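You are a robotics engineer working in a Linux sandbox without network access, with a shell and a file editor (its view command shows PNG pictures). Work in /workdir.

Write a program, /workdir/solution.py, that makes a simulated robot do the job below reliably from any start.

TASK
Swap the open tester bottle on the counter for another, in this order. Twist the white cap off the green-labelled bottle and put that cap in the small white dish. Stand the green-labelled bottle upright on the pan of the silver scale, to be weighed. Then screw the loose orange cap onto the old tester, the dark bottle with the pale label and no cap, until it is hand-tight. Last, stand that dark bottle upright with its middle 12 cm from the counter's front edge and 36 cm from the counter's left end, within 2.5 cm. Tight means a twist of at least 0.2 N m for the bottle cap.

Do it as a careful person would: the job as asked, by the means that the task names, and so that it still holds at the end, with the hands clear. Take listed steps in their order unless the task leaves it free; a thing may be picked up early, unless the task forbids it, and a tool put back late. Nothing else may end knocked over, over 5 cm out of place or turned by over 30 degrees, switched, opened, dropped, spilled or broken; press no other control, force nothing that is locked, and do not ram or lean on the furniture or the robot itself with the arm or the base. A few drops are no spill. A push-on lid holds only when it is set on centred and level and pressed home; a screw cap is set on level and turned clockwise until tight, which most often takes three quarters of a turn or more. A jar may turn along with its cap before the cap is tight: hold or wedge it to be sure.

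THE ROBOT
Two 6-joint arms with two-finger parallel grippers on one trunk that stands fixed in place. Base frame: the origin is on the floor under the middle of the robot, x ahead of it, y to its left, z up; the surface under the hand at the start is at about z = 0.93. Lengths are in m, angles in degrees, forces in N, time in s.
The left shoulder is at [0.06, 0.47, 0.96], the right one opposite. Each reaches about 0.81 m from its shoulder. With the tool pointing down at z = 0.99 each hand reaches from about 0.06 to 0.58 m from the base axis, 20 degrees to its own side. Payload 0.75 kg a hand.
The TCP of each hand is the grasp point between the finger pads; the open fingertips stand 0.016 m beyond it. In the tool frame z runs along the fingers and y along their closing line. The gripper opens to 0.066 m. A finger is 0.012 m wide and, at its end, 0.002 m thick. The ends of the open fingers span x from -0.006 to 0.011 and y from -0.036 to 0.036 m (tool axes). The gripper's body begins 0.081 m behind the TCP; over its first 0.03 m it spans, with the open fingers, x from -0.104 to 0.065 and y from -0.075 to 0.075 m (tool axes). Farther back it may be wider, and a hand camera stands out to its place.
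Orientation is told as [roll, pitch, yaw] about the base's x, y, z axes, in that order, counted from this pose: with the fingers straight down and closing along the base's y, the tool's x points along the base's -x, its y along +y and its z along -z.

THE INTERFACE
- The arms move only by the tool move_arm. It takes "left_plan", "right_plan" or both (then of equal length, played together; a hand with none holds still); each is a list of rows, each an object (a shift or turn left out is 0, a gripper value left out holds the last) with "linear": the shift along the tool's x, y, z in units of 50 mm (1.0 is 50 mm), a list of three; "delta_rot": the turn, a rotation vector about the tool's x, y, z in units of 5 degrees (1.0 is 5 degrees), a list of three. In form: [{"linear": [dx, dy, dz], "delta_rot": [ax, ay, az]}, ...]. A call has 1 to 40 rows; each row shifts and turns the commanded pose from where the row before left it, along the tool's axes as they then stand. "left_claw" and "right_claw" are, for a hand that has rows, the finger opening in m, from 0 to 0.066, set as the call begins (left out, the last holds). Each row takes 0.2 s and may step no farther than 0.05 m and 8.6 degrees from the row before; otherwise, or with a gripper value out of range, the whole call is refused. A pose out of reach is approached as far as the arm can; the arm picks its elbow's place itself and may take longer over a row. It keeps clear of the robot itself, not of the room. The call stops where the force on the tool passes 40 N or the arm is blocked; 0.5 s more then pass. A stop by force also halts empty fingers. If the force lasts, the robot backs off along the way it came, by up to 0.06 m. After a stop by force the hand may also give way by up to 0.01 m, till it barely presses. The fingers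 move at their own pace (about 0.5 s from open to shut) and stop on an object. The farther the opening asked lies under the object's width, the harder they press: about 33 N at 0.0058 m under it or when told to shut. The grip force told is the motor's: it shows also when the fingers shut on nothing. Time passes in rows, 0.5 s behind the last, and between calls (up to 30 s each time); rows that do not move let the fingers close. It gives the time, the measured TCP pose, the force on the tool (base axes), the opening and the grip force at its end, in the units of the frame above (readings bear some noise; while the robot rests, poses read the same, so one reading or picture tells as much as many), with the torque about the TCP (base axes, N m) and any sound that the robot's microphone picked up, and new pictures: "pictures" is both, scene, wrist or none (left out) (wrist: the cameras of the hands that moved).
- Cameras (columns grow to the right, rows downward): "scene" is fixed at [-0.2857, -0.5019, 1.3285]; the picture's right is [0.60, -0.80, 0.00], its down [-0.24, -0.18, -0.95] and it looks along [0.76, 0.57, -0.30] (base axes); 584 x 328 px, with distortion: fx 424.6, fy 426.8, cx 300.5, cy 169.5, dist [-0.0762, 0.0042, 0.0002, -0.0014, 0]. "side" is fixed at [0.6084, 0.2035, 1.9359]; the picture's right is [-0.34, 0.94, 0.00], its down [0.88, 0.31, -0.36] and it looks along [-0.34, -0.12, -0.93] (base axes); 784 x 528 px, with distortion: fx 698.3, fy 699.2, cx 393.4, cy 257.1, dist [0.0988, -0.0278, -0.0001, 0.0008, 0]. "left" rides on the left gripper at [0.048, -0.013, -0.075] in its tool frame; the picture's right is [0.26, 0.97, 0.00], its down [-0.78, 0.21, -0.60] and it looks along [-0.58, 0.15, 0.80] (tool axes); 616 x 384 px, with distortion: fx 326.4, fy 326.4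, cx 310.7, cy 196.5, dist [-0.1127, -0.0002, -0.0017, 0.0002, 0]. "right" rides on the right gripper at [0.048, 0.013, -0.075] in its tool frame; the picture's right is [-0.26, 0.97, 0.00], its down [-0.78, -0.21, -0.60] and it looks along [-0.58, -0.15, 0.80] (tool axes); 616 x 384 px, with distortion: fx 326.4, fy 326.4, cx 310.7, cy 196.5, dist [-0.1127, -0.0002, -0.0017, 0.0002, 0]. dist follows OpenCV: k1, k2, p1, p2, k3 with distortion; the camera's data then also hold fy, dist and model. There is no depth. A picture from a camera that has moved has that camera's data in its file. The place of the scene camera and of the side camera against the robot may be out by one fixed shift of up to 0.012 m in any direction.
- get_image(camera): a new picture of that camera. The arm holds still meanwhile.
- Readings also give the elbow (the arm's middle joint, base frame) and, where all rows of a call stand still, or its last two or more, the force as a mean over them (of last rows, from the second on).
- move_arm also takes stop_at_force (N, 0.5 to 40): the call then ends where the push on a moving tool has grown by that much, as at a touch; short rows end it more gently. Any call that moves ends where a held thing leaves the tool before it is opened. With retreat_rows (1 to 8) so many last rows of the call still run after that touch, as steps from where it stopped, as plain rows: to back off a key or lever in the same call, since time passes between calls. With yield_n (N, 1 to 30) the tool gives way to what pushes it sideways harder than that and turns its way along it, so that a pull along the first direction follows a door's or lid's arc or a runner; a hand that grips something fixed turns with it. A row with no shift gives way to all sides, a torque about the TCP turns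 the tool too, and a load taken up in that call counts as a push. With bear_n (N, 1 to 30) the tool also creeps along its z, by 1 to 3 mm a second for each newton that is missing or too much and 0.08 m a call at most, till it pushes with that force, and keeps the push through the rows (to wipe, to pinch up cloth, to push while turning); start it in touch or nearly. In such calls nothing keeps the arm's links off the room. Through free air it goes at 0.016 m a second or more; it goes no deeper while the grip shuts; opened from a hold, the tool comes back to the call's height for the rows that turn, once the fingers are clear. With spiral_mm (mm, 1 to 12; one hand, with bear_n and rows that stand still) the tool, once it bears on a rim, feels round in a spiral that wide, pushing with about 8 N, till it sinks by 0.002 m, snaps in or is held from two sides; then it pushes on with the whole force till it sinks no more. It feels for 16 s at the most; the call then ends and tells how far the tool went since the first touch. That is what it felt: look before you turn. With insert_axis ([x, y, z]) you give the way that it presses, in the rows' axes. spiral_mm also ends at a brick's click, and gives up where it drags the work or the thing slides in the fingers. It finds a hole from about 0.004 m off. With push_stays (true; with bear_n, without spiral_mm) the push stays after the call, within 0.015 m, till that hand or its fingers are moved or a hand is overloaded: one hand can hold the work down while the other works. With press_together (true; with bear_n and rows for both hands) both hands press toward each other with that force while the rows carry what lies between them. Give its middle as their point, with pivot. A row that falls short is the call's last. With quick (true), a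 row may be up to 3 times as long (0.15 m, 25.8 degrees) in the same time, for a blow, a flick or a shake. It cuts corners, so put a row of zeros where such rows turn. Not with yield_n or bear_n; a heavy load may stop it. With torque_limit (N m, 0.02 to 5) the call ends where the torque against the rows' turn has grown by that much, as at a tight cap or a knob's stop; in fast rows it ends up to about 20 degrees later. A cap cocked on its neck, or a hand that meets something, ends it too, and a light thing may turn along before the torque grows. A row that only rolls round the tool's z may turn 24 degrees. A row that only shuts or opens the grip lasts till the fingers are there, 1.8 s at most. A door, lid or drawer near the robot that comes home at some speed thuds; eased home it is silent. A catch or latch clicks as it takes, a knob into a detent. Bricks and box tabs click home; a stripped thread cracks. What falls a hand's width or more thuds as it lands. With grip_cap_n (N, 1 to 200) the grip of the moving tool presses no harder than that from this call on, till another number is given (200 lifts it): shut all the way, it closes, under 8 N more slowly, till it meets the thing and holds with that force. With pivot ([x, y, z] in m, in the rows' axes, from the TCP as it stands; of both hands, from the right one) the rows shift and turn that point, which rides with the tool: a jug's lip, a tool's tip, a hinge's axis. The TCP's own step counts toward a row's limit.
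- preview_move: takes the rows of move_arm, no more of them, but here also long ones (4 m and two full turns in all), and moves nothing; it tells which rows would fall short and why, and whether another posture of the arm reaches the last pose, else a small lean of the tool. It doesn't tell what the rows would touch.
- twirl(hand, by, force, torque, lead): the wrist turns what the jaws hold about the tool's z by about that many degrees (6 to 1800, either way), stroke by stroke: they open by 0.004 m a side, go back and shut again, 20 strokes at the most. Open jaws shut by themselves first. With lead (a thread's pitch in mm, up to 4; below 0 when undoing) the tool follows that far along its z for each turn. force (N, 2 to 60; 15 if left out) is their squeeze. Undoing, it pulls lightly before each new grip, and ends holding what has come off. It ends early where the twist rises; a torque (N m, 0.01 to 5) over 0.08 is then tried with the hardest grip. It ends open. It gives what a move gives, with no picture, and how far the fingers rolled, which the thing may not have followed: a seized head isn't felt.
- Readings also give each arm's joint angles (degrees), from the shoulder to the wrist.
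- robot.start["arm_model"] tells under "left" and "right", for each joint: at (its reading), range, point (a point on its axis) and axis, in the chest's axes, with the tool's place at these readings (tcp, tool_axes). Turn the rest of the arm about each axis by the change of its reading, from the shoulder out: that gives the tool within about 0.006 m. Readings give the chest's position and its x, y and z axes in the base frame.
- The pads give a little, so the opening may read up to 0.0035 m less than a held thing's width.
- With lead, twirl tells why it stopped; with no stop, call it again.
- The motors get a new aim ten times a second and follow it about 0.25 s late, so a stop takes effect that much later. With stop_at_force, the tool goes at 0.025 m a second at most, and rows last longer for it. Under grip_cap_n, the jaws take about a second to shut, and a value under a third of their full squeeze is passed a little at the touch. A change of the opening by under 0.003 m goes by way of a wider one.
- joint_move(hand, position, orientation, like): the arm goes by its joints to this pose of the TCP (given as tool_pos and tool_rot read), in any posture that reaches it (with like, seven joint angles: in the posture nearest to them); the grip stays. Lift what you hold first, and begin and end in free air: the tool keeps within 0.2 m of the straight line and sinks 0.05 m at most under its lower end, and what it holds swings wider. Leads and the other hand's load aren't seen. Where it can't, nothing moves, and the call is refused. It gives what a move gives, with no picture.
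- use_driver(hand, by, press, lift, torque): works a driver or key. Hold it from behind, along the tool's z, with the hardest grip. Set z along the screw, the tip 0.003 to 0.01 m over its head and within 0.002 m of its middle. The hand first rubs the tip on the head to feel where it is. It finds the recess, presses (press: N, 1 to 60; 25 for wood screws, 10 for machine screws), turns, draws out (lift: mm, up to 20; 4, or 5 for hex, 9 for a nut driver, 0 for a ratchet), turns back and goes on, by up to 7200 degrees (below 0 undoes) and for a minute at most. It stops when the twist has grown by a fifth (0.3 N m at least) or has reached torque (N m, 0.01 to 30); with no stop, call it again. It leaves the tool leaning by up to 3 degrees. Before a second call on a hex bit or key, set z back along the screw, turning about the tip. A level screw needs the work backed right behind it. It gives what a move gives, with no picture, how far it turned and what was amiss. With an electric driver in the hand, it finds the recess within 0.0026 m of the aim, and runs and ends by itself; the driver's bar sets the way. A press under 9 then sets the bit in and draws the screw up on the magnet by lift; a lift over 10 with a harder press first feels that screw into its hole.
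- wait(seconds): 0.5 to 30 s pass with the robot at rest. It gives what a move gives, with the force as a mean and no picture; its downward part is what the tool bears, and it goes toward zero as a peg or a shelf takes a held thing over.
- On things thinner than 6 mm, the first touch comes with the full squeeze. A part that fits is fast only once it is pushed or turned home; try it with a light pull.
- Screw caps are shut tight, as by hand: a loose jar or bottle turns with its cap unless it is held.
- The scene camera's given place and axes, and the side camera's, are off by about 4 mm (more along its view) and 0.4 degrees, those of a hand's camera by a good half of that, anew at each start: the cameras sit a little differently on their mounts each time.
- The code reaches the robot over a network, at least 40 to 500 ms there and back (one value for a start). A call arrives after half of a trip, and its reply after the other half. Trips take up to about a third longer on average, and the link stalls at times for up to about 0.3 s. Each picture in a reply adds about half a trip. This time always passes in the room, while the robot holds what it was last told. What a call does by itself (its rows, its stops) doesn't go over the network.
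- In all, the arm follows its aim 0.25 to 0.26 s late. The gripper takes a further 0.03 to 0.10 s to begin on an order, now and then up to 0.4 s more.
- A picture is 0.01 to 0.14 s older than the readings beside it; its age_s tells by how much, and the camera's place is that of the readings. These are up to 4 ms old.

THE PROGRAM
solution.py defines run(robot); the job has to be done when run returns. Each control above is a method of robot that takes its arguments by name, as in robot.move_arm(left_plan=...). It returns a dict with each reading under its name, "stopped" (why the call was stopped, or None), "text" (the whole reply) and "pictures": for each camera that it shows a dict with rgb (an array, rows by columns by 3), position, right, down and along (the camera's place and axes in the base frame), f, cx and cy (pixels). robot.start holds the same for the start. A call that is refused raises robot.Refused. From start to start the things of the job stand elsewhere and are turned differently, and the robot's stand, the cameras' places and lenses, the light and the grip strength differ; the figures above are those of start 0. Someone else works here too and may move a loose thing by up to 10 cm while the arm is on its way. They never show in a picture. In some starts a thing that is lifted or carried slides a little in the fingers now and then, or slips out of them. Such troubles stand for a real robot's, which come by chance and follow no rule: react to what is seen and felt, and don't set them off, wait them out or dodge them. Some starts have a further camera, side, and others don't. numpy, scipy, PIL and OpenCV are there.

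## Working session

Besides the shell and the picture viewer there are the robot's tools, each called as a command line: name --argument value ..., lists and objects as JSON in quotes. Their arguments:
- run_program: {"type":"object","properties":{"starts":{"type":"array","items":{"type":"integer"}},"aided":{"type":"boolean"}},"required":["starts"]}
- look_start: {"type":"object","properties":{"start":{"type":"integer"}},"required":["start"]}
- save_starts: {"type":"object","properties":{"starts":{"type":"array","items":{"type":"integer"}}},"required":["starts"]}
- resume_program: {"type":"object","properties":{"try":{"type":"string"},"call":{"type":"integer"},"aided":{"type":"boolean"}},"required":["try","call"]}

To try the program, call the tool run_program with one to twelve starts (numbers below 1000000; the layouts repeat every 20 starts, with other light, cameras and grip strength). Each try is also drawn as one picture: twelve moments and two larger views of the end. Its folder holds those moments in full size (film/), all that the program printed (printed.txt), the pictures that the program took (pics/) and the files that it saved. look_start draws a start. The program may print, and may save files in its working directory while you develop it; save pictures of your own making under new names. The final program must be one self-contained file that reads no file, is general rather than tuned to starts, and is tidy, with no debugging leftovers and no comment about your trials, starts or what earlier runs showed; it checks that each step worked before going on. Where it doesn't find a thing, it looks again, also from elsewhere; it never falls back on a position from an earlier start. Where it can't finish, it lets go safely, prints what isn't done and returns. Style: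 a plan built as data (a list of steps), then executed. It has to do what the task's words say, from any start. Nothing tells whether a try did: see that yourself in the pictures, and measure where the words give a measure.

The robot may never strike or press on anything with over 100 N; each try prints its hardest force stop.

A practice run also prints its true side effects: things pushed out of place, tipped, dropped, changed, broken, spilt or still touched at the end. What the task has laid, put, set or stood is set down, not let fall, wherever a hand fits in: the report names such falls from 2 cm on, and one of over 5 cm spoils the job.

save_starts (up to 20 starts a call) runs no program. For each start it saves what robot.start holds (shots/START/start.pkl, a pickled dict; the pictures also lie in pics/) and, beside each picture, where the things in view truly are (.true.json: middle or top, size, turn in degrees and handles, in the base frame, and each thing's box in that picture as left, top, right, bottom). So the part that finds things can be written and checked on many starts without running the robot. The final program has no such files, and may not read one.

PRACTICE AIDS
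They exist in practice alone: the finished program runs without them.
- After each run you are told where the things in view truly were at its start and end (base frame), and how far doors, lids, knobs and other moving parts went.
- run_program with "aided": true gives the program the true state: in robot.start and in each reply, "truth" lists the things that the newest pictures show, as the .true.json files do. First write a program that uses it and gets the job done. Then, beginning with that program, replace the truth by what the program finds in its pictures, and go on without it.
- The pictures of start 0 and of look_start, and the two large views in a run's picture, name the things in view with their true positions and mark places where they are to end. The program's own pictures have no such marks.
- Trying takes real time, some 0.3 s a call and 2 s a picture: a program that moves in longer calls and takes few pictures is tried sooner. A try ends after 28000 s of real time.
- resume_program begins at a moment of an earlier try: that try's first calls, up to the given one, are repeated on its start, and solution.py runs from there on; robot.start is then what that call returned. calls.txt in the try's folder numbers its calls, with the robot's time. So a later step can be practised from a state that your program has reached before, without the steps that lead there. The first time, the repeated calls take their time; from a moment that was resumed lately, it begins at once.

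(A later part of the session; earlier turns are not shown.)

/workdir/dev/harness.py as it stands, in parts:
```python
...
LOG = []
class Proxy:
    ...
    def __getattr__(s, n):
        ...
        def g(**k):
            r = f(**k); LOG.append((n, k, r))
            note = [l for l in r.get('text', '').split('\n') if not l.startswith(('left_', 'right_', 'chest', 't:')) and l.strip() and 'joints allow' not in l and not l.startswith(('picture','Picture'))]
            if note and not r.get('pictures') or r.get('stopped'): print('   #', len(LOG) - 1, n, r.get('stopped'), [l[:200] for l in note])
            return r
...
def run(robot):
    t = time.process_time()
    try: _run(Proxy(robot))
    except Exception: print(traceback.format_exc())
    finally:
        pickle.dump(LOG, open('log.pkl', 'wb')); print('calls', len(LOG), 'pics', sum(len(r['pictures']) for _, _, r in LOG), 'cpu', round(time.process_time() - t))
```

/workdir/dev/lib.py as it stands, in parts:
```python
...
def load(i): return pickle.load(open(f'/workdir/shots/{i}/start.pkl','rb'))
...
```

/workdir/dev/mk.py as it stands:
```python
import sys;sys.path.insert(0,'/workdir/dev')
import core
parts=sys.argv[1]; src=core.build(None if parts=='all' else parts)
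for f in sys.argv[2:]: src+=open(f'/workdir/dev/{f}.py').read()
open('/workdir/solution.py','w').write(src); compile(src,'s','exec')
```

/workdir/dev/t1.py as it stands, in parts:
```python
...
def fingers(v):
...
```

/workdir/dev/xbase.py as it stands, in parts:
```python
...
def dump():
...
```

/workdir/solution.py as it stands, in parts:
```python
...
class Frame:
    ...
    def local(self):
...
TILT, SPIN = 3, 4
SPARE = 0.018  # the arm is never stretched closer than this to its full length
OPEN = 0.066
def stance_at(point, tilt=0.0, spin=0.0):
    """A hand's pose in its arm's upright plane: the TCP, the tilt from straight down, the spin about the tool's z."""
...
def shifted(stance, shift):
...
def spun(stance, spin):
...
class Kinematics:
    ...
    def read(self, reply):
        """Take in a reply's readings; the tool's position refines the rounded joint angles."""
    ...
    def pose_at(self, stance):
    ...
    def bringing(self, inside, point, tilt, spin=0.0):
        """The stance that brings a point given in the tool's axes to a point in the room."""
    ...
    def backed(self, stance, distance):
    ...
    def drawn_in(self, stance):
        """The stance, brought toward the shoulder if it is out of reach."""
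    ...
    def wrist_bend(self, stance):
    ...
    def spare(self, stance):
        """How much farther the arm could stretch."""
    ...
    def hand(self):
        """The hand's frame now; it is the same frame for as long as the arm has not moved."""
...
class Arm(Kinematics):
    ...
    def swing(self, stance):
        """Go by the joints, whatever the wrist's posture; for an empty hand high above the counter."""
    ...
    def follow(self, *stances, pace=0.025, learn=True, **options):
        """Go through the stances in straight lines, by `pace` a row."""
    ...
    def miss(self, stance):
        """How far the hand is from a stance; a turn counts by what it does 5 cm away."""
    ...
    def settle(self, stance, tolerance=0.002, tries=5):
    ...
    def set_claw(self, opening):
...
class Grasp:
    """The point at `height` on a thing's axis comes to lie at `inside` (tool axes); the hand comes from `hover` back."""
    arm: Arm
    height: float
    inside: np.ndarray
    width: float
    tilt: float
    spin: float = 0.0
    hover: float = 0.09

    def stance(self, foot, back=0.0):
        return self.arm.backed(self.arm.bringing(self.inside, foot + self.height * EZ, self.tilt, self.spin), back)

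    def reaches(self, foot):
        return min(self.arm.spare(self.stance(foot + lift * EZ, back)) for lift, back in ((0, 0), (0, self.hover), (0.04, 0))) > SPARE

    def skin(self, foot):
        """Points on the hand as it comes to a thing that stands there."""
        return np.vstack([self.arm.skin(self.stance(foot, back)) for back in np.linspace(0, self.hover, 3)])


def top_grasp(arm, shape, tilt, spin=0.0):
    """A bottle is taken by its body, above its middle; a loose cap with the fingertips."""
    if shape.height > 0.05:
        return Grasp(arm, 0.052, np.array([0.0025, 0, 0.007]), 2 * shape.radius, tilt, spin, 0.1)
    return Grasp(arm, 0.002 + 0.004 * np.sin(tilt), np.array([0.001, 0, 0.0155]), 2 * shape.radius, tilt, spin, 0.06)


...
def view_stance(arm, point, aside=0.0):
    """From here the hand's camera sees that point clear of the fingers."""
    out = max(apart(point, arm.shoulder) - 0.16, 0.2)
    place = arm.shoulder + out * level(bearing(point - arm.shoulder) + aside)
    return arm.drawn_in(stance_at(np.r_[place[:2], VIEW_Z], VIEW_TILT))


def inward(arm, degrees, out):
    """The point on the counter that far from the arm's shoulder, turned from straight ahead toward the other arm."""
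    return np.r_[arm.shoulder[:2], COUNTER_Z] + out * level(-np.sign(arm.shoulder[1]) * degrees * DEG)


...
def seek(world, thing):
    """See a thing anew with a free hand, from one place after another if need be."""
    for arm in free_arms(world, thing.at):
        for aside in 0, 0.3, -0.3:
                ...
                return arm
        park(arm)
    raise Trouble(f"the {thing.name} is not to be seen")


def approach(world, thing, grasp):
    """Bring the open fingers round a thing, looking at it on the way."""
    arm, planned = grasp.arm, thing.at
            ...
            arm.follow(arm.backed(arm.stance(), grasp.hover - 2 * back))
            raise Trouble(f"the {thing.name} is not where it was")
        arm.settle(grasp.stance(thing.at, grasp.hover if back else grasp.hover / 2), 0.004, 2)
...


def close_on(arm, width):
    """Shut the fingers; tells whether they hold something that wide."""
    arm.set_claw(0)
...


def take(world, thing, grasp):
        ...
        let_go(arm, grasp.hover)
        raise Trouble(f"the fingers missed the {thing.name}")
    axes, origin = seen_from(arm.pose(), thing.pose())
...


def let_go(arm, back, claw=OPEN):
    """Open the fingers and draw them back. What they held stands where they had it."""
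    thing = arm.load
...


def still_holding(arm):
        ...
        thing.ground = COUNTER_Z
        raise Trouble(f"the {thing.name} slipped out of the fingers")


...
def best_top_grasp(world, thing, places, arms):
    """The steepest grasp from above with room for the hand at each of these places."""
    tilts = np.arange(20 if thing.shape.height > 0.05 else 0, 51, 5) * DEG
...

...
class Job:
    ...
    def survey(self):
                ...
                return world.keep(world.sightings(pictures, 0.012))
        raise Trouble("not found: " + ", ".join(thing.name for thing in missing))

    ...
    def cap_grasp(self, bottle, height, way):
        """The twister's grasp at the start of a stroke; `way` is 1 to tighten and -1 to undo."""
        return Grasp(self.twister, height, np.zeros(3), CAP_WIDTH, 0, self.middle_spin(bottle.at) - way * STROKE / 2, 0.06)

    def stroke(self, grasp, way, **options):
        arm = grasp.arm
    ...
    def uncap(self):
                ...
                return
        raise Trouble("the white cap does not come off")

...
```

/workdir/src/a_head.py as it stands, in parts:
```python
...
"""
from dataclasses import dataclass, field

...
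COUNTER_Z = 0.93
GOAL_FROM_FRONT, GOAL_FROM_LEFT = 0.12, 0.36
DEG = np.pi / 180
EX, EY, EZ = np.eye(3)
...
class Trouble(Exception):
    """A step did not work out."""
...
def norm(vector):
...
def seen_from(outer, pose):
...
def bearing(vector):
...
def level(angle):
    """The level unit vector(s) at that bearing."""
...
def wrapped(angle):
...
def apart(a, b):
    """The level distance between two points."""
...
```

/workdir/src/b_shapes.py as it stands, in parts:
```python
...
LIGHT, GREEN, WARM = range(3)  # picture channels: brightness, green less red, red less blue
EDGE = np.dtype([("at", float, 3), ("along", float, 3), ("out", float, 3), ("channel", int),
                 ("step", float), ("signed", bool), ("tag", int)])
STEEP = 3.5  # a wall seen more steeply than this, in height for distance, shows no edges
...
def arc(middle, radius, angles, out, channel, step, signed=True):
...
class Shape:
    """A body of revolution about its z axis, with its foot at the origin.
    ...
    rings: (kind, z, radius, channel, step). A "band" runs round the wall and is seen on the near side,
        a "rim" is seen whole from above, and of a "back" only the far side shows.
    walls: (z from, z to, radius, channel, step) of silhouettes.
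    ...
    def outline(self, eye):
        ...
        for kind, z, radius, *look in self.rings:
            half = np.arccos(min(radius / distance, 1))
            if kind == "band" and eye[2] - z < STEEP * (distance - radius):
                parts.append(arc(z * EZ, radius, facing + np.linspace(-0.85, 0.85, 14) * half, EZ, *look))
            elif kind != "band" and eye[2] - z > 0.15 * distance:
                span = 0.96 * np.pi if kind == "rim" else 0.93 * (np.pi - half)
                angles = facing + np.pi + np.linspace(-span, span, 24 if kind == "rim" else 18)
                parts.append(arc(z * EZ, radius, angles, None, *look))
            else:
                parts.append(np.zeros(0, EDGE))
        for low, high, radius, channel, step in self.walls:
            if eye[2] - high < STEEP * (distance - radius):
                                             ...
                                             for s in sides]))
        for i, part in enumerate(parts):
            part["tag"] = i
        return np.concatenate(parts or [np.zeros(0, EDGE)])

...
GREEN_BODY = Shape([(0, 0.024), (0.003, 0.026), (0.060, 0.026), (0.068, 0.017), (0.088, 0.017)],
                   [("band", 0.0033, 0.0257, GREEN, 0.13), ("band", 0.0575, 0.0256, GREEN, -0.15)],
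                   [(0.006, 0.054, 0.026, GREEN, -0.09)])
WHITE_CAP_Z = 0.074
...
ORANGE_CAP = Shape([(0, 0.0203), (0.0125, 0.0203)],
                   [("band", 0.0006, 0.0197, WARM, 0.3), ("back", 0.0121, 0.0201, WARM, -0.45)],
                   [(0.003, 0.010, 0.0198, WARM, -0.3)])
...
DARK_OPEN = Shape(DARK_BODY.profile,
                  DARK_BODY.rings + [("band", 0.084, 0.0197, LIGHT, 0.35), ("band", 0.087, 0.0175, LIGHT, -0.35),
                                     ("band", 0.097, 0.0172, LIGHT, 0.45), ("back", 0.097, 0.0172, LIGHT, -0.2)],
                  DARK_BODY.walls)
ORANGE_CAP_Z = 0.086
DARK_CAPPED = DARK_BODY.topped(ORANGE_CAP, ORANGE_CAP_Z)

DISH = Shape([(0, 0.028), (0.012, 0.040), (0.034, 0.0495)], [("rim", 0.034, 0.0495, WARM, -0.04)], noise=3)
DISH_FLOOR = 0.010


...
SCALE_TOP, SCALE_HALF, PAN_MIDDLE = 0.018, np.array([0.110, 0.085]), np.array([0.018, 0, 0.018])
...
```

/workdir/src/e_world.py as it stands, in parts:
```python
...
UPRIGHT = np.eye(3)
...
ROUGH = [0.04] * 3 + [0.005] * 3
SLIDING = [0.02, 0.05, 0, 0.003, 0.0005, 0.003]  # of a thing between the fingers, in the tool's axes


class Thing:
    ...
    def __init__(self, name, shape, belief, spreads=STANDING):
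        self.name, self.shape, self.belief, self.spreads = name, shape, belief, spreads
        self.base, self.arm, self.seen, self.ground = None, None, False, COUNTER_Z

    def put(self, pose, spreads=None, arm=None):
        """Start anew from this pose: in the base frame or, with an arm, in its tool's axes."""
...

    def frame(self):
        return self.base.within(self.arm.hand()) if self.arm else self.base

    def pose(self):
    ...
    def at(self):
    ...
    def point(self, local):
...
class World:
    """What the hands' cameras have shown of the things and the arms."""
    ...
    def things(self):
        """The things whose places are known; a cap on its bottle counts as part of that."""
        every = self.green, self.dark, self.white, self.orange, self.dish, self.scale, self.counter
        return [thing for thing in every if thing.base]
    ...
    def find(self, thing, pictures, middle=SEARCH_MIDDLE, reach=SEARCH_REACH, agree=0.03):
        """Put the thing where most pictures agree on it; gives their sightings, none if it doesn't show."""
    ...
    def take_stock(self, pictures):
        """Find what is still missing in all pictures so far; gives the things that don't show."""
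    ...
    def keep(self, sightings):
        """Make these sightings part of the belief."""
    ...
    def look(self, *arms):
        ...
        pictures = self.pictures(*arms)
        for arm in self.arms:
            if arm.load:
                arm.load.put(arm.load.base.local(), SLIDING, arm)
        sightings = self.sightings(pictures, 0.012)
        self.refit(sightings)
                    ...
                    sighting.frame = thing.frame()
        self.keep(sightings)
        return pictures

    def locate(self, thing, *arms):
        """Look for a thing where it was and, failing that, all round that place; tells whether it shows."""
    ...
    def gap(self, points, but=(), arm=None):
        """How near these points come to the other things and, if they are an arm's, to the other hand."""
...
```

View /workdir/v/a.png

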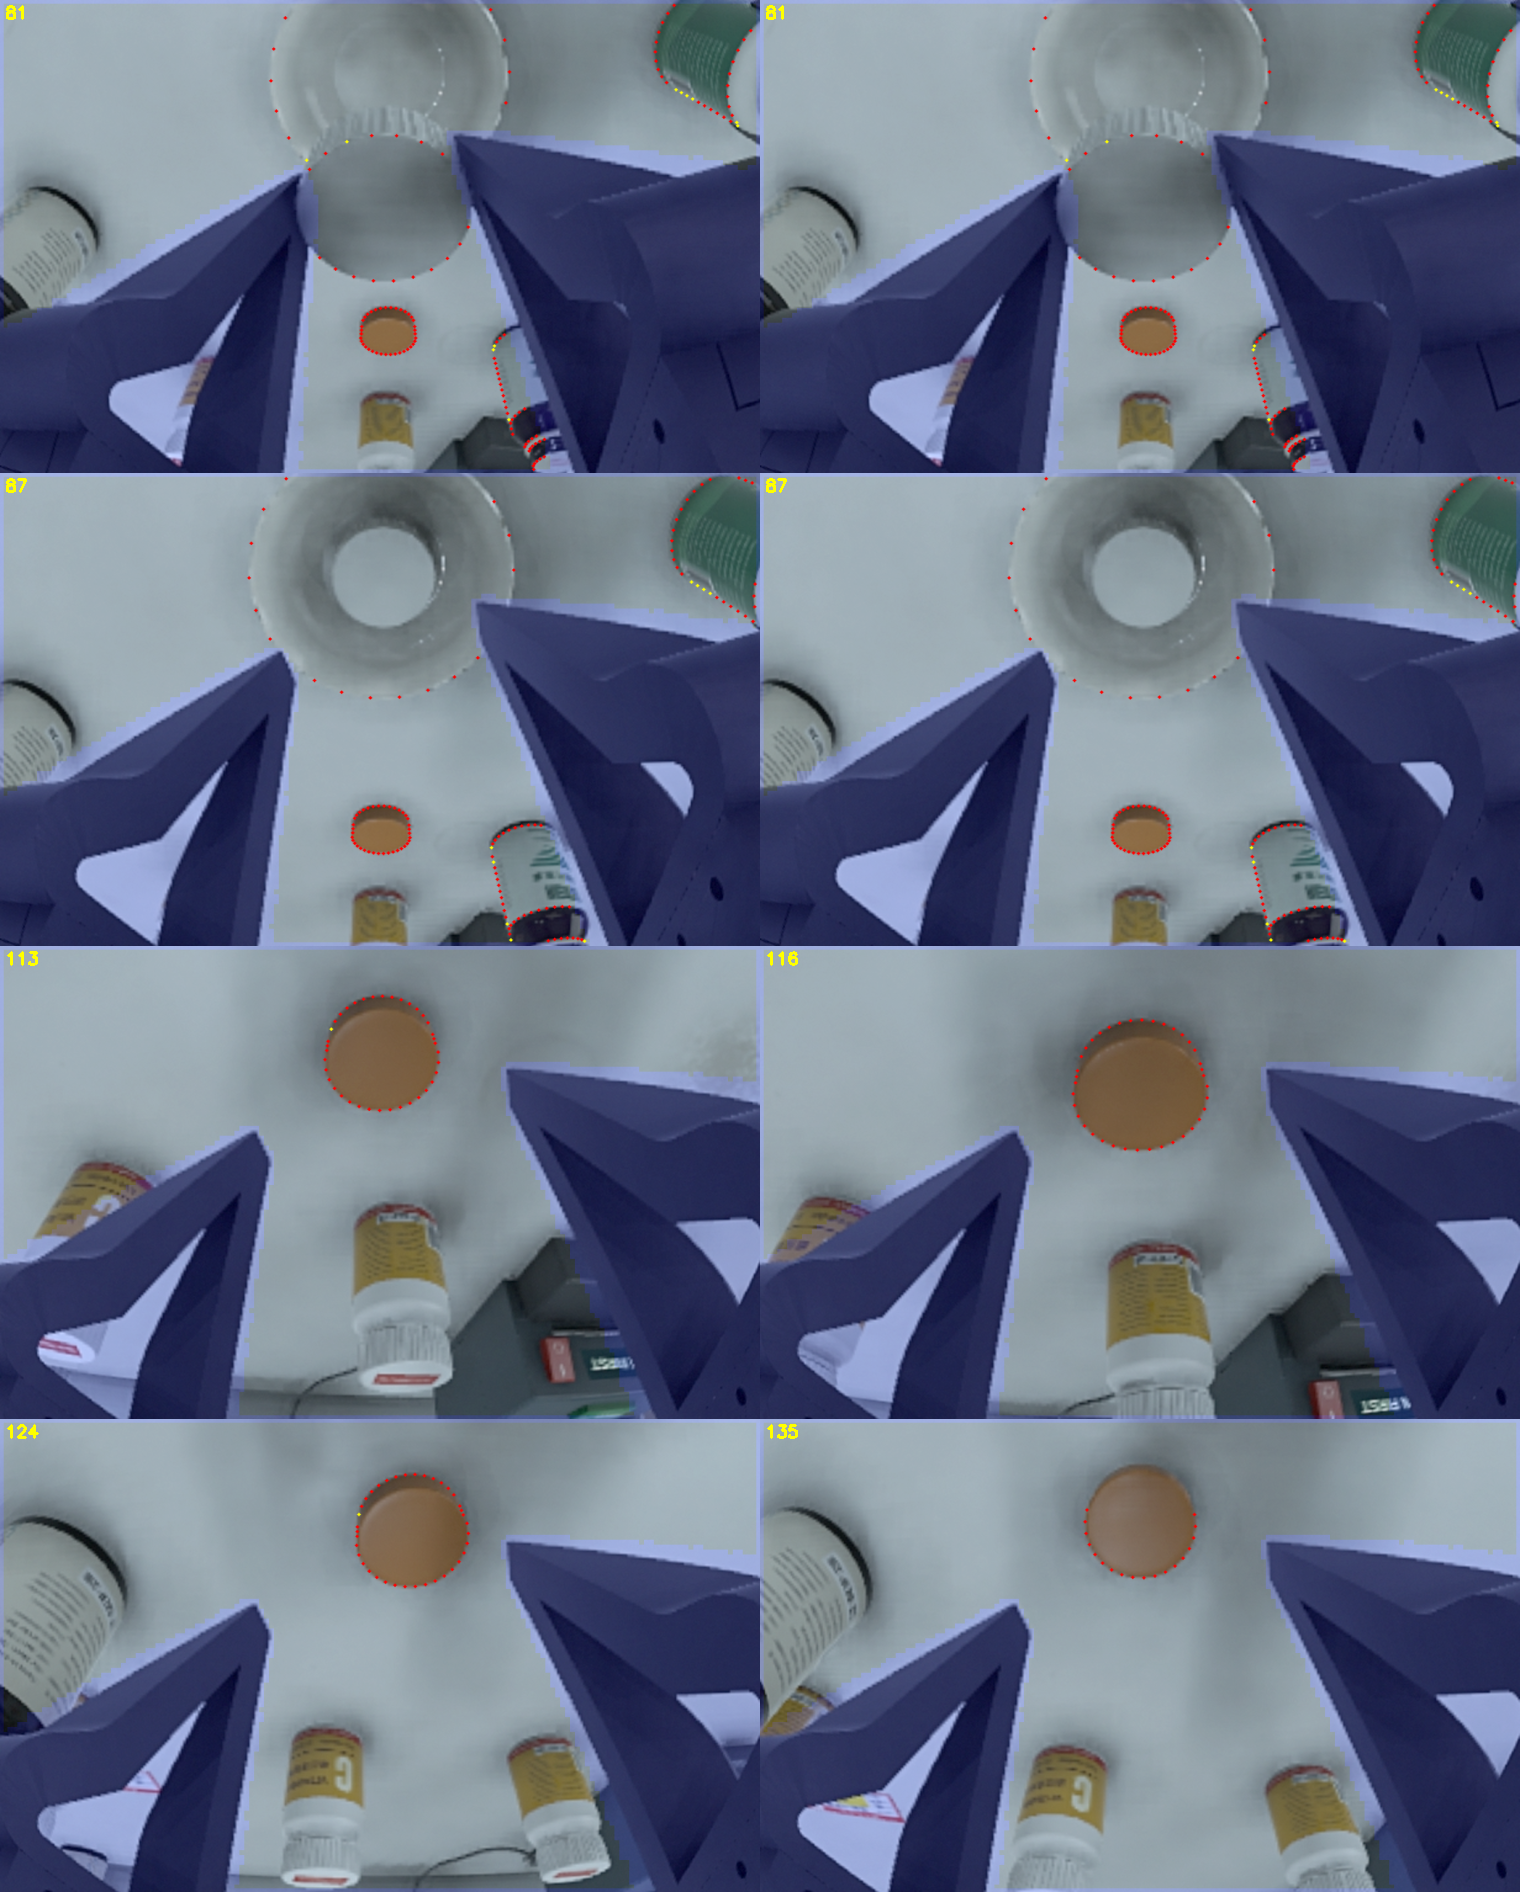

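```bash
cd /workdir; python3 - <<'E'
import re
def sub(f,a,b):
    s=open(f).read(); assert s.count(a)==1,(f,a,s.count(a)); open(f,'w').write(s.replace(a,b))
f='src/b_shapes.py'
sub(f,'''EDGE = np.dtype([("at", float, 3), ("along", float, 3), ("out", float, 3), ("channel", int),
                 ("step", float), ("signed", bool), ("tag", int)])''','''EDGE = np.dtype([("at", float, 3), ("along", float, 3), ("out", float, 3), ("channel", int), ("step", float), ("signed", bool)])''')
sub(f,'''        a "rim" is seen whole from above, and of a "back" only the far side shows.''','''        a "rim" is seen whole from above, and a "top" shows only where it stands against the background.''')
sub(f,'''            half = np.arccos(min(radius / distance, 1))
            if kind == "band" and eye[2] - z < STEEP * (distance - radius):
                parts.append(arc(z * EZ, radius, facing + np.linspace(-0.85, 0.85, 14) * half, EZ, *look))
            elif kind != "band" and eye[2] - z > 0.15 * distance:
                span = 0.96 * np.pi if kind == "rim" else 0.93 * (np.pi - half)
                angles = facing + np.pi + np.linspace(-span, span, 24 if kind == "rim" else 18)
                parts.append(arc(z * EZ, radius, angles, None, *look))
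            else:
                parts.append(np.zeros(0, EDGE))
''','''            half, steep = np.arccos(min(radius / distance, 1)), eye[2] - z > STEEP * (distance - radius)
            if kind == "band" and not steep or kind == "top" and eye[2] < z:
                parts.append(arc(z * EZ, radius, facing + np.linspace(-0.85, 0.85, 14) * half, EZ, *look))
            elif kind != "band" and eye[2] - z > 0.15 * distance:
                span, count = (0.96 * np.pi, 24) if kind == "rim" or steep else (0.93 * (np.pi - half), 18)
                parts.append(arc(z * EZ, radius, facing + np.pi + np.linspace(-span, span, count), None, *look))
''')
sub(f,'''        for i, part in enumerate(parts):
            part["tag"] = i
''','')
sub(f,'("back", 0.0121','("top", 0.0121'); sub(f,'("back", 0.097','("top", 0.097')
sub(f,'ORANGE_CAP_Z = 0.086','ORANGE_CAP_Z = 0.0885')
sub(f,'''DISH = Shape([(0, 0.028), (0.012, 0.040), (0.034, 0.0495)], [("rim", 0.034, 0.0495, WARM, -0.04)], noise=3)
DISH_FLOOR = 0.010
''','''
class Bowl(Shape):
    def holds(self, points, margin=0.0006):
        return super().holds(points, margin) & ~super().holds(points - DISH_FLOOR * EZ, -DISH_FLOOR)


DISH = Bowl([(0, 0.028), (0.012, 0.040), (0.034, 0.0495)], [("rim", 0.034, 0.0495, WARM, -0.04)], noise=3)
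DISH_FLOOR = 0.007
''')
f='src/e_world.py'
sub(f,'''SLIDING = [0.02, 0.05, 0, 0.003, 0.0005, 0.003]  # of a thing between the fingers, in the tool's axes
''','''# The same in the tool's axes, of a thing that has just been gripped and of one that has been carried.
GRIPPED = [0.01, 0.01, 0.01, 0.001, 0.0005, 0.001]
SLIDING = [0.02, 0.05, 0.02, 0.002, 0.0005, 0.002]
''')
sub(f,'''        self.base, self.arm, self.seen, self.ground = None, None, False, COUNTER_Z
''','''        self.base, self.arm, self.grasp, self.ground = None, None, None, COUNTER_Z
        self.seen = self.lost = False
''')
sub(f,'''    def frame(self):
        return self.base.within''','''    def stand(self, point, ground):
        self.put((UPRIGHT, np.r_[point[:2], ground]))
        self.ground = ground

    def merge(self):
        """A cap on its bottle counts as part of that."""
        self.put(self.pose())
        self.base = None

    def rests_at(self, point, within):
        return not self.arm and not self.lost and apart(self.at, point) < within

    def frame(self):
        return self.base.within''')
sub(f,'''        """The things whose places are known; a cap on its bottle counts as part of that."""
''','''        """The things whose places are known."""
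''')
sub(f,'''        for arm in self.arms:
            if arm.load:
                arm.load.put(arm.load.base.local(), SLIDING, arm)
''','')
sub(f,'''            self.keep(sightings)
        return thing.seen
''','''            self.keep(sightings)
        thing.lost = not thing.seen
        return thing.seen
''')
E
cat > src/f_hands.py <<'E'


# ---------------------------------------------------------------- taking, carrying and setting down

CRUISE_Z = COUNTER_Z + 0.18  # with the TCP this high, the fingers pass over everything
VIEW_Z, VIEW_TILT = COUNTER_Z + 0.22, 24 * DEG
SIDE_TILT = 78 * DEG


@dataclass
class Grasp:
    """The point at `height` on a thing's axis comes to lie at `inside` (tool axes); the hand comes from `hover` back."""
    arm: Arm
    height: float
    inside: np.ndarray
    width: float
    tilt: float
    spin: float = 0.0
    hover: float = 0.09

    def stance(self, foot, back=0.0):
        return self.arm.backed(self.arm.bringing(self.inside, foot + self.height * EZ, self.tilt, self.spin), back)

    def reaches(self, foot):
        stances = self.stance(foot), self.stance(foot, self.hover), self.stance(foot + 0.04 * EZ)
        return all(self.arm.spare(stance) > SPARE and apart(stance, self.arm.shoulder) > 0.2 for stance in np.array(stances))

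    def skin(self, foot):
        """Points on the hand as it comes to a thing that stands there."""
        return np.vstack([self.arm.skin(self.stance(foot, back)) for back in np.linspace(0, self.hover, 3)])


def top_grasp(arm, shape, tilt, spin=0.0):
    """A bottle is taken by its body, above its middle; a loose cap with the fingertips."""
    if shape.height > 0.05:
        return Grasp(arm, 0.052, np.array([0.0025, 0, 0.007]), 2 * shape.radius, tilt, spin, 0.1)
    return Grasp(arm, 0.002 + 0.004 * np.sin(tilt), np.array([0.001, 0, 0.0155]), 2 * shape.radius, tilt, spin, 0.06)


def side_grasp(arm, shape):
    return Grasp(arm, 0.051, np.array([0, 0, 0.007]), 2 * shape.radius, SIDE_TILT, hover=0.07)


def unhindered(arm):
    if arm.stopped:
        raise Trouble(f"the {arm.name} hand was stopped on its way")


def raised(arm, stance):
    return arm.drawn_in(shifted(stance, max(CRUISE_Z - stance[2], 0) * EZ))


def travel(arm, stance):
    """Take a hand up, over everything and down to a stance; if it is empty, it opens."""
    up, over = raised(arm, arm.stance()), raised(arm, stance)
    claw = None if arm.load else OPEN
    bends = [arm.wrist_bend(between) for between in np.linspace(up, over, 9)]
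    if arm.adrift or min(bends) < 10 * DEG and max(bends) > -5 * DEG:
        arm.follow(up)
        arm.swing(shifted(over, 0.03 * EZ) if arm.spare(shifted(over, 0.03 * EZ)) > SPARE else over)
        arm.follow(over, stance, claw=claw)
    else:
        arm.follow(up, over, stance, claw=claw)
    still_holding(arm)
    unhindered(arm)


def view_stance(arm, point, aside=0.0):
    """From here the hand's camera sees that point clear of the fingers."""
    out = max(apart(point, arm.shoulder) - 0.16, 0.2)
    place = arm.shoulder + out * level(bearing(point - arm.shoulder) + aside)
    return arm.drawn_in(stance_at(np.r_[place[:2], VIEW_Z], VIEW_TILT))


def inward(arm, degrees, out):
    """The point on the counter that far from the arm's shoulder, turned from straight ahead toward the other arm."""
    return np.r_[arm.shoulder[:2], COUNTER_Z] + out * level(-np.sign(arm.shoulder[1]) * degrees * DEG)


def parked(arm):
    return arm.miss(view_stance(arm, inward(arm, 25, 0.42))) < 0.03


def park(arm):
    if not parked(arm):
        travel(arm, view_stance(arm, inward(arm, 25, 0.42)))


def make_room(world, but=None):
    """Park the hands; one that holds a standing bottle lets go of it."""
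    for arm in sorted(world.arms, key=lambda arm: -arm.stance()[2]):
        if arm is not but:
            if arm.load and arm.load.at[2] < arm.load.ground + 0.008:
                let_go(arm)
            park(arm)


def seek(world, thing):
    """See a thing anew, from one place after another if need be."""
    for arm in sorted(world.arms, key=lambda arm: apart(thing.at, arm.shoulder)):
        make_room(world)
        for aside in 0, 0.3, -0.3:
            travel(arm, view_stance(arm, thing.at, aside))
            if world.locate(thing, arm):
                return True
    return False


def approach(world, thing, grasp):
    """Bring the open fingers round a thing, looking at it on the way."""
    arm, planned = grasp.arm, thing.at
    travel(arm, grasp.stance(thing.at, grasp.hover))
    for back in grasp.hover / 2, 0:
        if not world.locate(thing, arm) or apart(thing.at, planned) > 0.02:
            arm.follow(grasp.stance(planned, grasp.hover))
            raise Trouble(f"the {thing.name} is not where it was")
        arm.settle(grasp.stance(thing.at, grasp.hover if back else grasp.hover / 2), 0.004, 2)
        arm.follow(grasp.stance(thing.at, back))
        unhindered(arm)
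    arm.settle(grasp.stance(thing.at))


def close_on(arm, width):
    """Shut the fingers; tells whether they hold something that wide."""
    arm.set_claw(0)
    return -0.005 < arm.opening - width < 0.003


def draw_back(arm, distance, claw=OPEN):
    arm.set_claw(claw)
    arm.follow(arm.drawn_in(arm.backed(arm.stance(), distance)))


def take(world, thing, grasp):
    arm = grasp.arm
    approach(world, thing, grasp)
    if not close_on(arm, grasp.width):
        draw_back(arm, grasp.hover)
        raise Trouble(f"the fingers missed the {thing.name}")
    axes, origin = seen_from(arm.pose(), thing.pose())
    thing.put((axes, origin - EY * (origin + grasp.height * axes[:, 2])), GRIPPED, arm)
    thing.grasp = grasp


def let_go(arm):
    """Open the fingers and draw them back. What they held stands where they had it."""
    thing = arm.load
    thing.stand(thing.at, thing.ground)
    draw_back(arm, max(thing.grasp.hover, 0.07), min(thing.grasp.width + 0.014, OPEN))


def still_holding(arm):
    thing = arm.load
    if thing and arm.opening < thing.grasp.width - 0.006:
        thing.ground, thing.lost = COUNTER_Z, True
        let_go(arm)
        raise Trouble(f"the {thing.name} slipped out of the fingers")


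def carry(world, arm, foot, tilt, spin, above=0.02):
    """Bring the held thing over a place, no higher than it takes to clear what is in between, and see how it sits."""
    thing, start = arm.load, arm.stance()
    end = arm.bringing(thing.base.local()[1], foot, tilt, spin)
    for height in max(thing.at[2] + 0.02, foot[2] + above) + np.arange(0, 0.13, 0.01):
        path = [arm.drawn_in(shifted(s, (height - z) * EZ)) for s, z in ((start, thing.at[2]), (end, foot[2]))]
        if world.gap(np.vstack([arm.skin(between) for between in np.linspace(*path, 14)]), [thing], arm) > 0.012:
            break
    arm.follow(*path, pace=0.015)
    still_holding(arm)
    unhindered(arm)
    thing.put(thing.base.local(), SLIDING, arm)
    world.look(arm)


def set_down(arm, foot, tilt, spin):
    """Lower the held thing till it rests with its foot at that point, and let go."""
    thing = arm.load
    axes, origin = thing.base.local()
    stance = arm.bringing(origin, foot, tilt, spin)
    lowest = (thing.shape.skin() @ (arm.pose_at(stance)[0] @ axes).T)[:, 2].min()
    stance = shifted(stance, -lowest * EZ)
    arm.follow(shifted(stance, 0.008 * EZ), pace=0.01)
    arm.settle(shifted(stance, 0.008 * EZ), 0.003, 2)
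    for depth in 0.005, 0.009, 0.013:
        arm.follow(shifted(stance, -depth * EZ), pace=0.005, learn=False)
        if arm.stance()[2] > stance[2] - depth + 0.003:
            break
    thing.ground = foot[2]
    still_holding(arm)
    let_go(arm)


def best_top_grasp(world, thing, places):
    """The steepest grasp from above with room for the hand at each of these places."""
    tilts = np.arange(20 if thing.shape.height > 0.05 else 0, 51, 5) * DEG
    grasps = [top_grasp(arm, thing.shape, tilt, spin * DEG) for arm in world.arms if not arm.load
              for tilt in tilts for spin in ((0, -45, 45, 90) if tilt == 0 else (0,))]

    def merit(grasp):
        room = min(world.gap(grasp.skin(place), [thing, *world.under(place)]) for place in places)
        return min(room, 0.015) - 0.01 * grasp.tilt - 0.002 * abs(grasp.spin)

    return max((grasp for grasp in grasps if all(map(grasp.reaches, places))), key=merit, default=None)


def move(world, thing, place):
    """Take a thing from above and stand it at a place; if no hand reaches both, by way of a spot between the hands."""
    if thing.arm and not thing.grasp.reaches(place):
        put_aside(world, thing)
    if not thing.arm:
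        grasp = best_top_grasp(world, thing, [thing.at, place])
        if not grasp:
            place = world.free_spot(thing, lambda spot: -max(apart(spot, arm.shoulder) for arm in world.arms))
            grasp = best_top_grasp(world, thing, [thing.at, place])
        if not grasp:
            raise Trouble(f"no hand reaches the {thing.name}")
        make_room(world, but=grasp.arm)
        take(world, thing, grasp)
    arm, grasp = thing.arm, thing.grasp
    carry(world, arm, place, grasp.tilt, grasp.spin)
    set_down(arm, place, grasp.tilt, grasp.spin)
    world.locate(thing, arm)


def put_aside(world, thing):
    """Stand a held thing on the nearest free spot."""
    arm, grasp = thing.arm, thing.grasp
    if thing.at[2] < thing.ground + 0.008:
        return let_go(arm)
    spot = world.free_spot(thing, lambda spot: -apart(spot, thing.at) - (not grasp.reaches(spot)))
    carry(world, arm, spot, grasp.tilt, grasp.spin)
    set_down(arm, spot, grasp.tilt, grasp.spin)
E
cat >> src/e_world.py <<'E'

    def under(self, point):
        """The dish or the scale, if that point lies on it."""
        return [thing for thing in (self.dish, self.scale) if thing.shape.gap(seen_from(thing.pose(), (UPRIGHT, point[None]))[1]) < 0.004]

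    def spots(self, depth):
        """Points on the counter, up to that far from its front edge."""
        return [self.counter.point(np.array([x, -y, 0])) for x in np.arange(0.06, depth, 0.02) for y in np.arange(0.06, 0.9, 0.02)]

    def free_spot(self, thing, merit):
        """The best of the spots that leave room round the thing."""
        for spot in sorted(self.spots(0.36), key=merit, reverse=True):
            if self.gap(thing.shape.skin() + spot, [thing]) > 0.04:
                return spot
        raise Trouble(f"there is no free spot for the {thing.name}")
E
cat > src/g_job.py <<'E'


# ---------------------------------------------------------------- the job

# Survey views: degrees inward of straight ahead, distance of the point looked at, spin of the hand in degrees.
FIRST_VIEWS = [(3, 0.42, 0), (35, 0.48, 0), (58, 0.62, 25), (55, 0.55, -30)]
MORE_VIEWS = [(-15, 0.45, 0), (20, 0.6, 20), (45, 0.7, 0), (70, 0.65, 0)]
STROKE = 90 * DEG
THREAD_RISE = 0.0045  # how far a cap rises from tight to free
CAP_WIDTH = 0.041
WHITE_GRIP_Z, ORANGE_GRIP_Z = 0.097, 0.107  # the twister's TCP above the bottle's foot
TIGHT = 0.42  # N m as read: twice the twist asked for, as the wrist's friction shows in it too
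LEAST_TURN = 170 * DEG  # a cap that binds sooner than this sits cocked


class Job:
    """The actions and checks that the plan is made of. The twister turns the caps, the holder holds the bottles."""

    def __init__(self, robot):
        self.world = World(robot)
        self.twister = self.holder = None
        self.surveyed = self.tight = self.looked_over = False
        self.turned = 0.0

    def views(self, views):
        pictures = []
        make_room(self.world)
        for arm in self.world.arms:
            for degrees, out, spin in views:
                travel(arm, spun(view_stance(arm, inward(arm, degrees, out)), -np.sign(arm.shoulder[1]) * spin * DEG))
                pictures += self.world.pictures(arm)
            park(arm)
        return pictures

    def survey(self):
        world, pictures = self.world, []
        for views in FIRST_VIEWS, MORE_VIEWS:
            pictures += self.views(views)
            missing = world.take_stock(pictures)
            if not missing:
                world.keep(world.sightings(pictures, 0.012))
                self.surveyed = True
                return
        raise Trouble("not found: " + ", ".join(thing.name for thing in missing))

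    def lost_things(self):
        return [thing for thing in self.world.things if thing.lost]

    def find_again(self):
        world, thing = self.world, self.lost_things()[0]
        if not seek(world, thing):
            sightings = world.find(thing, self.views(FIRST_VIEWS))
            if not sightings:
                raise Trouble(f"the {thing.name} is not to be seen")
            world.keep(sightings)
            thing.ground, thing.lost = COUNTER_Z, False

    def goal(self):
        return self.world.counter.point(np.array([GOAL_FROM_FRONT, -GOAL_FROM_LEFT, 0]))

    def pan(self):
        return self.world.scale.point(PAN_MIDDLE)

    def dish_floor(self):
        return self.world.dish.point(DISH_FLOOR * EZ)

    def work_room(self, bottle, spot, twister, holder, slack=0.0):
        """The room at a spot where one hand reaches a cap from straight above and the other its bottle from the side."""
        near, far = apart(spot, twister.shoulder), apart(spot, holder.shoulder)
        if not (0.3 - slack < near < 0.475 + slack and 0.56 - slack < far < 0.72 + slack):
            return -1.0
        return min(self.world.gap(side_grasp(holder, bottle.shape).skin(spot), [bottle]),
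                   self.world.gap(bottle.shape.skin() + spot, [bottle]) - 0.02)

    def at_work(self, bottle):
        if bottle.arm:
            return bottle.arm is self.holder and bottle.grasp.tilt == SIDE_TILT
        return bool(self.twister) and self.work_room(bottle, bottle.at, self.twister, self.holder, 0.012) > 0.008

    def bring_to_work(self, bottle, other):
        """Stand a bottle where both hands can work on it, with `other` on the twister's side."""
        world = self.world

        def merit(option):
            spot, twister, holder = option
            stretch = abs(apart(spot, twister.shoulder) - 0.44) + abs(apart(spot, holder.shoulder) - 0.64)
            return min(self.work_room(bottle, *option), 0.04) - 0.1 * stretch - 0.05 * apart(other.at, twister.shoulder)

        spots = [spot for spot in world.spots(0.21) if bottle is world.green or apart(spot, self.goal()) > 0.06]
        spot, self.twister, self.holder = max(((spot, *arms) for spot in spots for arms in (world.arms, world.arms[::-1])), key=merit)
        if self.work_room(bottle, spot, self.twister, self.holder) < 0.008:
            raise Trouble("there is no free spot that both hands reach")
        move(world, bottle, spot)

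    def hold(self, bottle):
        park(self.twister)
        take(self.world, bottle, side_grasp(self.holder, bottle.shape))

    def cap_grasp(self, bottle, height, way):
        """The twister's grasp at the start of a stroke; `way` is 1 to tighten and -1 to undo.

        In the middle of a stroke its small camera, not its rail or block, is toward the holding hand.
        """
        spin = wrapped(bearing(bottle.at - self.twister.shoulder) - bearing(bottle.at - self.holder.shoulder))
        limit = self.twister.limits[5, 1] - STROKE / 2 - 12 * DEG
        return Grasp(self.twister, height, np.zeros(3), CAP_WIDTH, 0, np.clip(spin, -limit, limit) - way * STROKE / 2, 0.06)

    def spin_to(self, spin):
        self.twister.follow(spun(self.twister.stance(), spin), learn=False)
        unhindered(self.twister)

    def regrip(self, bottle, grasp, cap):
        arm = grasp.arm
        arm.set_claw(grasp.width + 0.012)
        arm.follow(grasp.stance(bottle.at))
        arm.settle(grasp.stance(bottle.at), 0.0018, 3)
        if not close_on(arm, grasp.width):
            draw_back(arm, grasp.hover)
            raise Trouble(f"the fingers lost the {cap.name}")

    def comes_off(self, bottle, cap, cap_z):
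        """Pull lightly: a free cap lets the twister rise and leaves the holder behind. It is then the twister's load."""
        twister, holder = self.twister, self.holder
        stance, held_at = twister.stance(), holder.stance()[2]
        axes, origin = seen_from(twister.pose(), (UPRIGHT, bottle.point((cap_z + THREAD_RISE) * EZ)))
        twister.follow(shifted(stance, 0.012 * EZ), pace=0.004, learn=False)
        if (twister.stance()[2] - stance[2]) - (holder.stance()[2] - held_at) < 0.006:
            twister.follow(stance, pace=0.004, learn=False)
            return False
        cap.put((axes, origin * EZ), SLIDING, twister)
        cap.grasp, cap.ground = Grasp(twister, 0, origin * EZ, CAP_WIDTH, 0, hover=0.06), COUNTER_Z
        bottle.shape = GREEN_BODY if bottle is self.world.green else DARK_OPEN
        return True

    def uncap(self):
        world, bottle = self.world, self.world.green
        grasp = self.cap_grasp(bottle, WHITE_GRIP_Z, -1)
        approach(world, bottle, grasp)
        for count in range(1, 13):
            self.regrip(bottle, grasp, world.white)
            self.spin_to(grasp.spin - STROKE)
            if count >= 6 and self.comes_off(bottle, world.white, WHITE_CAP_Z):
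                return
        draw_back(self.twister, grasp.hover)
        raise Trouble("the white cap does not come off")

    def cap_to_dish(self):
        world, cap, arm = self.world, self.world.white, self.world.white.arm
        if not arm:
            return move(world, cap, self.dish_floor())
        stances = [arm.bringing(cap.base.local()[1], self.dish_floor(), cap.grasp.tilt + tilt, spin)
                   for tilt in np.arange(0, 36, 3) * DEG for spin in np.arange(-90, 91, 30) * DEG]
        stances = [stance for stance in stances if arm.spare(shifted(stance, 0.05 * EZ)) > SPARE]
        if not stances:
            return put_aside(world, cap)
        planned = world.dish.at
        best = max(stances, key=lambda s: min(world.gap(arm.skin(s), [cap, world.dish], arm), 0.03) - 0.1 * s[TILT] - 0.002 * abs(s[SPIN]))
        carry(world, arm, self.dish_floor(), *best[TILT:], above=0.045)
        if not world.locate(world.dish, arm) or apart(world.dish.at, planned) > 0.015:
            raise Trouble("the dish is not where it was")
        set_down(arm, self.dish_floor(), *best[TILT:])
        world.locate(cap, arm)

    def stand(self, bottle, place):
        """Stand a bottle at a place: by the holder if that has it and can, else by a grasp from above."""
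        world, arm, grasp = self.world, bottle.arm, bottle.grasp
        if arm and grasp.tilt == SIDE_TILT:
            make_room(world, but=arm)
            if grasp.reaches(place) and arm.wrist_bend(grasp.stance(place + 0.03 * EZ)) < -4 * DEG \
                    and world.gap(grasp.skin(place), [bottle, *world.under(place)]) > 0.012:
                carry(world, arm, place, grasp.tilt, grasp.spin)
                set_down(arm, place, grasp.tilt, grasp.spin)
                bottle.lost = True
                return
            put_aside(world, bottle)
        move(world, bottle, place)

    def cap_room(self, spot):
        """The room that the twister has to take the loose cap there from straight above, beyond the held bottle."""
        world, grasp = self.world, top_grasp(self.twister, ORANGE_CAP, 0)
        if not grasp.reaches(spot) or apart(spot, world.dark.at) < 0.1 \
                or apart(spot, self.holder.shoulder) < apart(world.dark.at, self.holder.shoulder):
            return -1.0
        return min(world.gap(grasp.skin(spot), [world.orange]), world.gap(ORANGE_CAP.skin() + spot, [world.orange]))

    def cap_at_hand(self):
        cap = self.world.orange
        if cap.arm:
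            return cap.arm is self.twister and cap.grasp.tilt == 0
        return self.cap_room(cap.at) > 0.006

    def fetch_cap(self):
        world, cap = self.world, self.world.orange
        spots = [spot for spot in world.spots(0.36) if 0.35 < apart(spot, self.twister.shoulder) < 0.49 and apart(spot, world.dark.at) > 0.13]
        make_room(world, but=cap.arm or self.twister)
        move(world, cap, max(spots, key=lambda spot: min(self.cap_room(spot), 0.025) - 0.05 * apart(spot, cap.at)))

    def set_cap_on(self):
        world, arm, cap, bottle = self.world, self.twister, self.world.orange, self.world.dark
        if not cap.arm:
            take(world, cap, top_grasp(arm, cap.shape, 0))
        spin = self.cap_grasp(bottle, ORANGE_GRIP_Z, 1).spin

        def neck(height=0.0):
            return bottle.point((bottle.shape.height + height) * EZ)

        def over_neck(height):
            return arm.bringing(cap.base.local()[1], neck(height), 0, spin)

        carry(world, arm, neck(), 0, spin, above=0.025)
        for height in 0.015, 0.008:
            arm.follow(over_neck(height), pace=0.008)
            world.look(arm, self.holder)
        arm.settle(over_neck(0.005), 0.0012, 6)
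        arm.follow(over_neck(-0.011), pace=0.003, learn=False)
        still_holding(arm)
        world.look(arm, self.holder)
        if apart(cap.at, neck()) > 0.004 or cap.at[2] > neck(0.002)[2]:
            raise Trouble("the orange cap did not sink onto the neck")
        cap.merge()
        bottle.shape, self.turned = DARK_CAPPED, 0.0

    def tighten(self):
        """Turn stroke by stroke, feeling the twist after every few degrees."""
        world, arm, bottle = self.world, self.twister, self.world.dark
        grasp = self.cap_grasp(bottle, ORANGE_GRIP_Z, 1)
        if arm.miss(grasp.stance(bottle.at)) > 0.02:
            approach(world, bottle, grasp)
            self.regrip(bottle, grasp, world.orange)
        for count in range(1, 13):
            angle = twist = 0.0
            while angle < STROKE - DEG and twist < TIGHT:
                angle = min(angle + (15 if twist < TIGHT / 2 else 5) * DEG, STROKE)
                self.spin_to(grasp.spin + angle)
                twist = arm.moment[2]
            self.turned += angle
            if twist >= TIGHT:
                self.tight = True
                return draw_back(arm, grasp.hover)
            if count >= 8 and twist < TIGHT / 2 and self.comes_off(bottle, world.orange, ORANGE_CAP_Z):
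                raise Trouble("the orange cap did not catch the thread")
            self.regrip(bottle, grasp, world.orange)
        draw_back(arm, grasp.hover)
        raise Trouble("the orange cap does not get tight")

    def let_go_safely(self):
        for arm in self.twister, *self.world.arms:
            try:
                if arm and arm.load:
                    put_aside(self.world, arm.load)
                elif arm and arm.opening < OPEN - 0.003:
                    draw_back(arm, 0.05)
                if arm:
                    park(arm)
            except Trouble as trouble:
                print(f"While letting go: {trouble}.")


# ---------------------------------------------------------------- the plan

@dataclass
class Step:
    name: str
    act: Callable
    done: Callable
    tries: int = 5


def make_plan(job):
    """The steps in their order. The first one that is not done comes next, so a mishap leads back to what mends it."""
    world = job.world
    green, dark, white, orange = world.green, world.dark, world.white, world.orange

    def opened():
        return green.shape is GREEN_BODY

    def cap_is_on():
        return dark.shape is DARK_CAPPED

    return [
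        Step("find the things and the counter's corner", job.survey, lambda: job.surveyed, 2),
        Step("see where a thing has got to", job.find_again, lambda: not job.lost_things(), 12),
        Step("bring the green-labelled bottle between the hands", lambda: job.bring_to_work(green, world.dish),
             lambda: opened() or job.at_work(green)),
        Step("hold the green-labelled bottle", lambda: job.hold(green), lambda: opened() or green.arm),
        Step("twist the white cap off", job.uncap, opened),
        Step("put the white cap in the dish", job.cap_to_dish, lambda: white.rests_at(job.dish_floor(), 0.028)),
        Step("stand the green-labelled bottle on the pan", lambda: job.stand(green, job.pan()), lambda: green.rests_at(job.pan(), 0.02)),
        Step("bring the dark bottle between the hands", lambda: job.bring_to_work(dark, orange if orange.base else dark),
             lambda: job.tight or job.at_work(dark)),
        Step("bring the orange cap within reach", job.fetch_cap, lambda: cap_is_on() or job.cap_at_hand()),
        Step("hold the dark bottle", lambda: job.hold(dark), lambda: job.tight or dark.arm),
        Step("set the orange cap on the dark bottle", job.set_cap_on, cap_is_on, 7),
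        Step("screw the orange cap tight", job.tighten, lambda: job.tight),
        Step("stand the dark bottle in its place", lambda: job.stand(dark, job.goal()), lambda: dark.rests_at(job.goal(), 0.012)),
        Step("take the hands clear", lambda: make_room(world), lambda: all(map(parked, world.arms))),
    ]


def run(robot):
    job = Job(robot)
    plan = make_plan(job)
    while step := next((step for step in plan if not step.done()), None):
        if not step.tries:
            job.let_go_safely()
            print("Not done: " + "; ".join(later.name for later in plan[plan.index(step):]) + ".")
            return
        step.tries -= 1
        try:
            step.act()
        except Trouble as trouble:
            print(f"Trouble with '{step.name}': {trouble}.")
    print("Done.")
E
sed -i 's/^from dataclasses import dataclass, field$/from dataclasses import dataclass, field\nfrom typing import Callable/' src/a_head.py
cat > dev/hooks.py <<'E'


DBG=[]
def dbg(*a): DBG.append(' '.join(str(x) for x in a))
def truth_report(W):
    r=LOG[-1][2]; out=[]
    for t in r.get('truth',[]):
        k={'spirulina bottle':W.green,'lutein bottle':W.dark,'sample dish':W.dish}.get(t['name'])
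        if t['name']=='bottle cap':
            c=[x for x in(W.orange,W.white) if x.base and apart(x.at,t['centre'])<.03]; k=min(c,key=lambda x:norm(x.at-t['centre'])) if c else None
        if k and k.base:
            h={'s':.017,'b':k.shape.height/2,'l':.0485}.get(t['name'][0]) if t['name'][:2]!='sp' else .044
            e=np.round((k.point(EZ*h)-t['centre'])*1e3).astype(int)
            if k.seen or k.arm or abs(e).max()>8: out.append(f"{k.name[:3]}{'*'*k.seen}{'^'*bool(k.arm)} {e[0]},{e[1]},{e[2]}"+(f" t{t['tilt']}" if t['tilt'] else ''))
    return ' | '.join(out)
_look=World.look
def look(W,*arms):
    p=_look(W,*arms); dbg('  look',len(LOG)-1,''.join(a.name[0] for a in arms),truth_report(W)); return p
World.look=look
_plan=make_plan
def make_plan(job):
    plan=_plan(job)
    for s in plan:
        def act(s=s,f=s.act):
            dbg('STEP',len(LOG),s.name,job.twister and job.twister.name)
            try: f()
            except Trouble as t: dbg('TROUBLE',len(LOG)-1,t); raise
        s.act=act
    return plan
_spin=Job.spin_to
def spin_to(J,s):
    _spin(J,s); m=round(float(J.twister.moment[2]),2)
    if DBG[-1].startswith('  tw'): DBG[-1]+=f' {m}'
    else: dbg('  tw',len(LOG)-1,m)
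Job.spin_to=spin_to
E
python3 - <<'E'
f='/workdir/dev/harness.py'; s=open(f).read()
s=s.replace("""if note and not r.get('pictures') or r.get('stopped'): print('   #', len(LOG) - 1, n, r.get('stopped'), [l[:200] for l in note])""","""if note and not r.get('pictures') or r.get('stopped'): dbg('   #', len(LOG) - 1, n, r.get('stopped'), [l[:200] for l in note])""")
s=s.replace("pickle.dump(LOG,","open('dbg.txt','w').write('\\n'.join(DBG)+'\\n'); pickle.dump(LOG,")
open(f,'w').write(s)
E
python3 dev/mk.py all hooks harness && python3 -m pyflakes solution.py 2>&1 | head
```

```text
python3.13: No module named pyflakes
```

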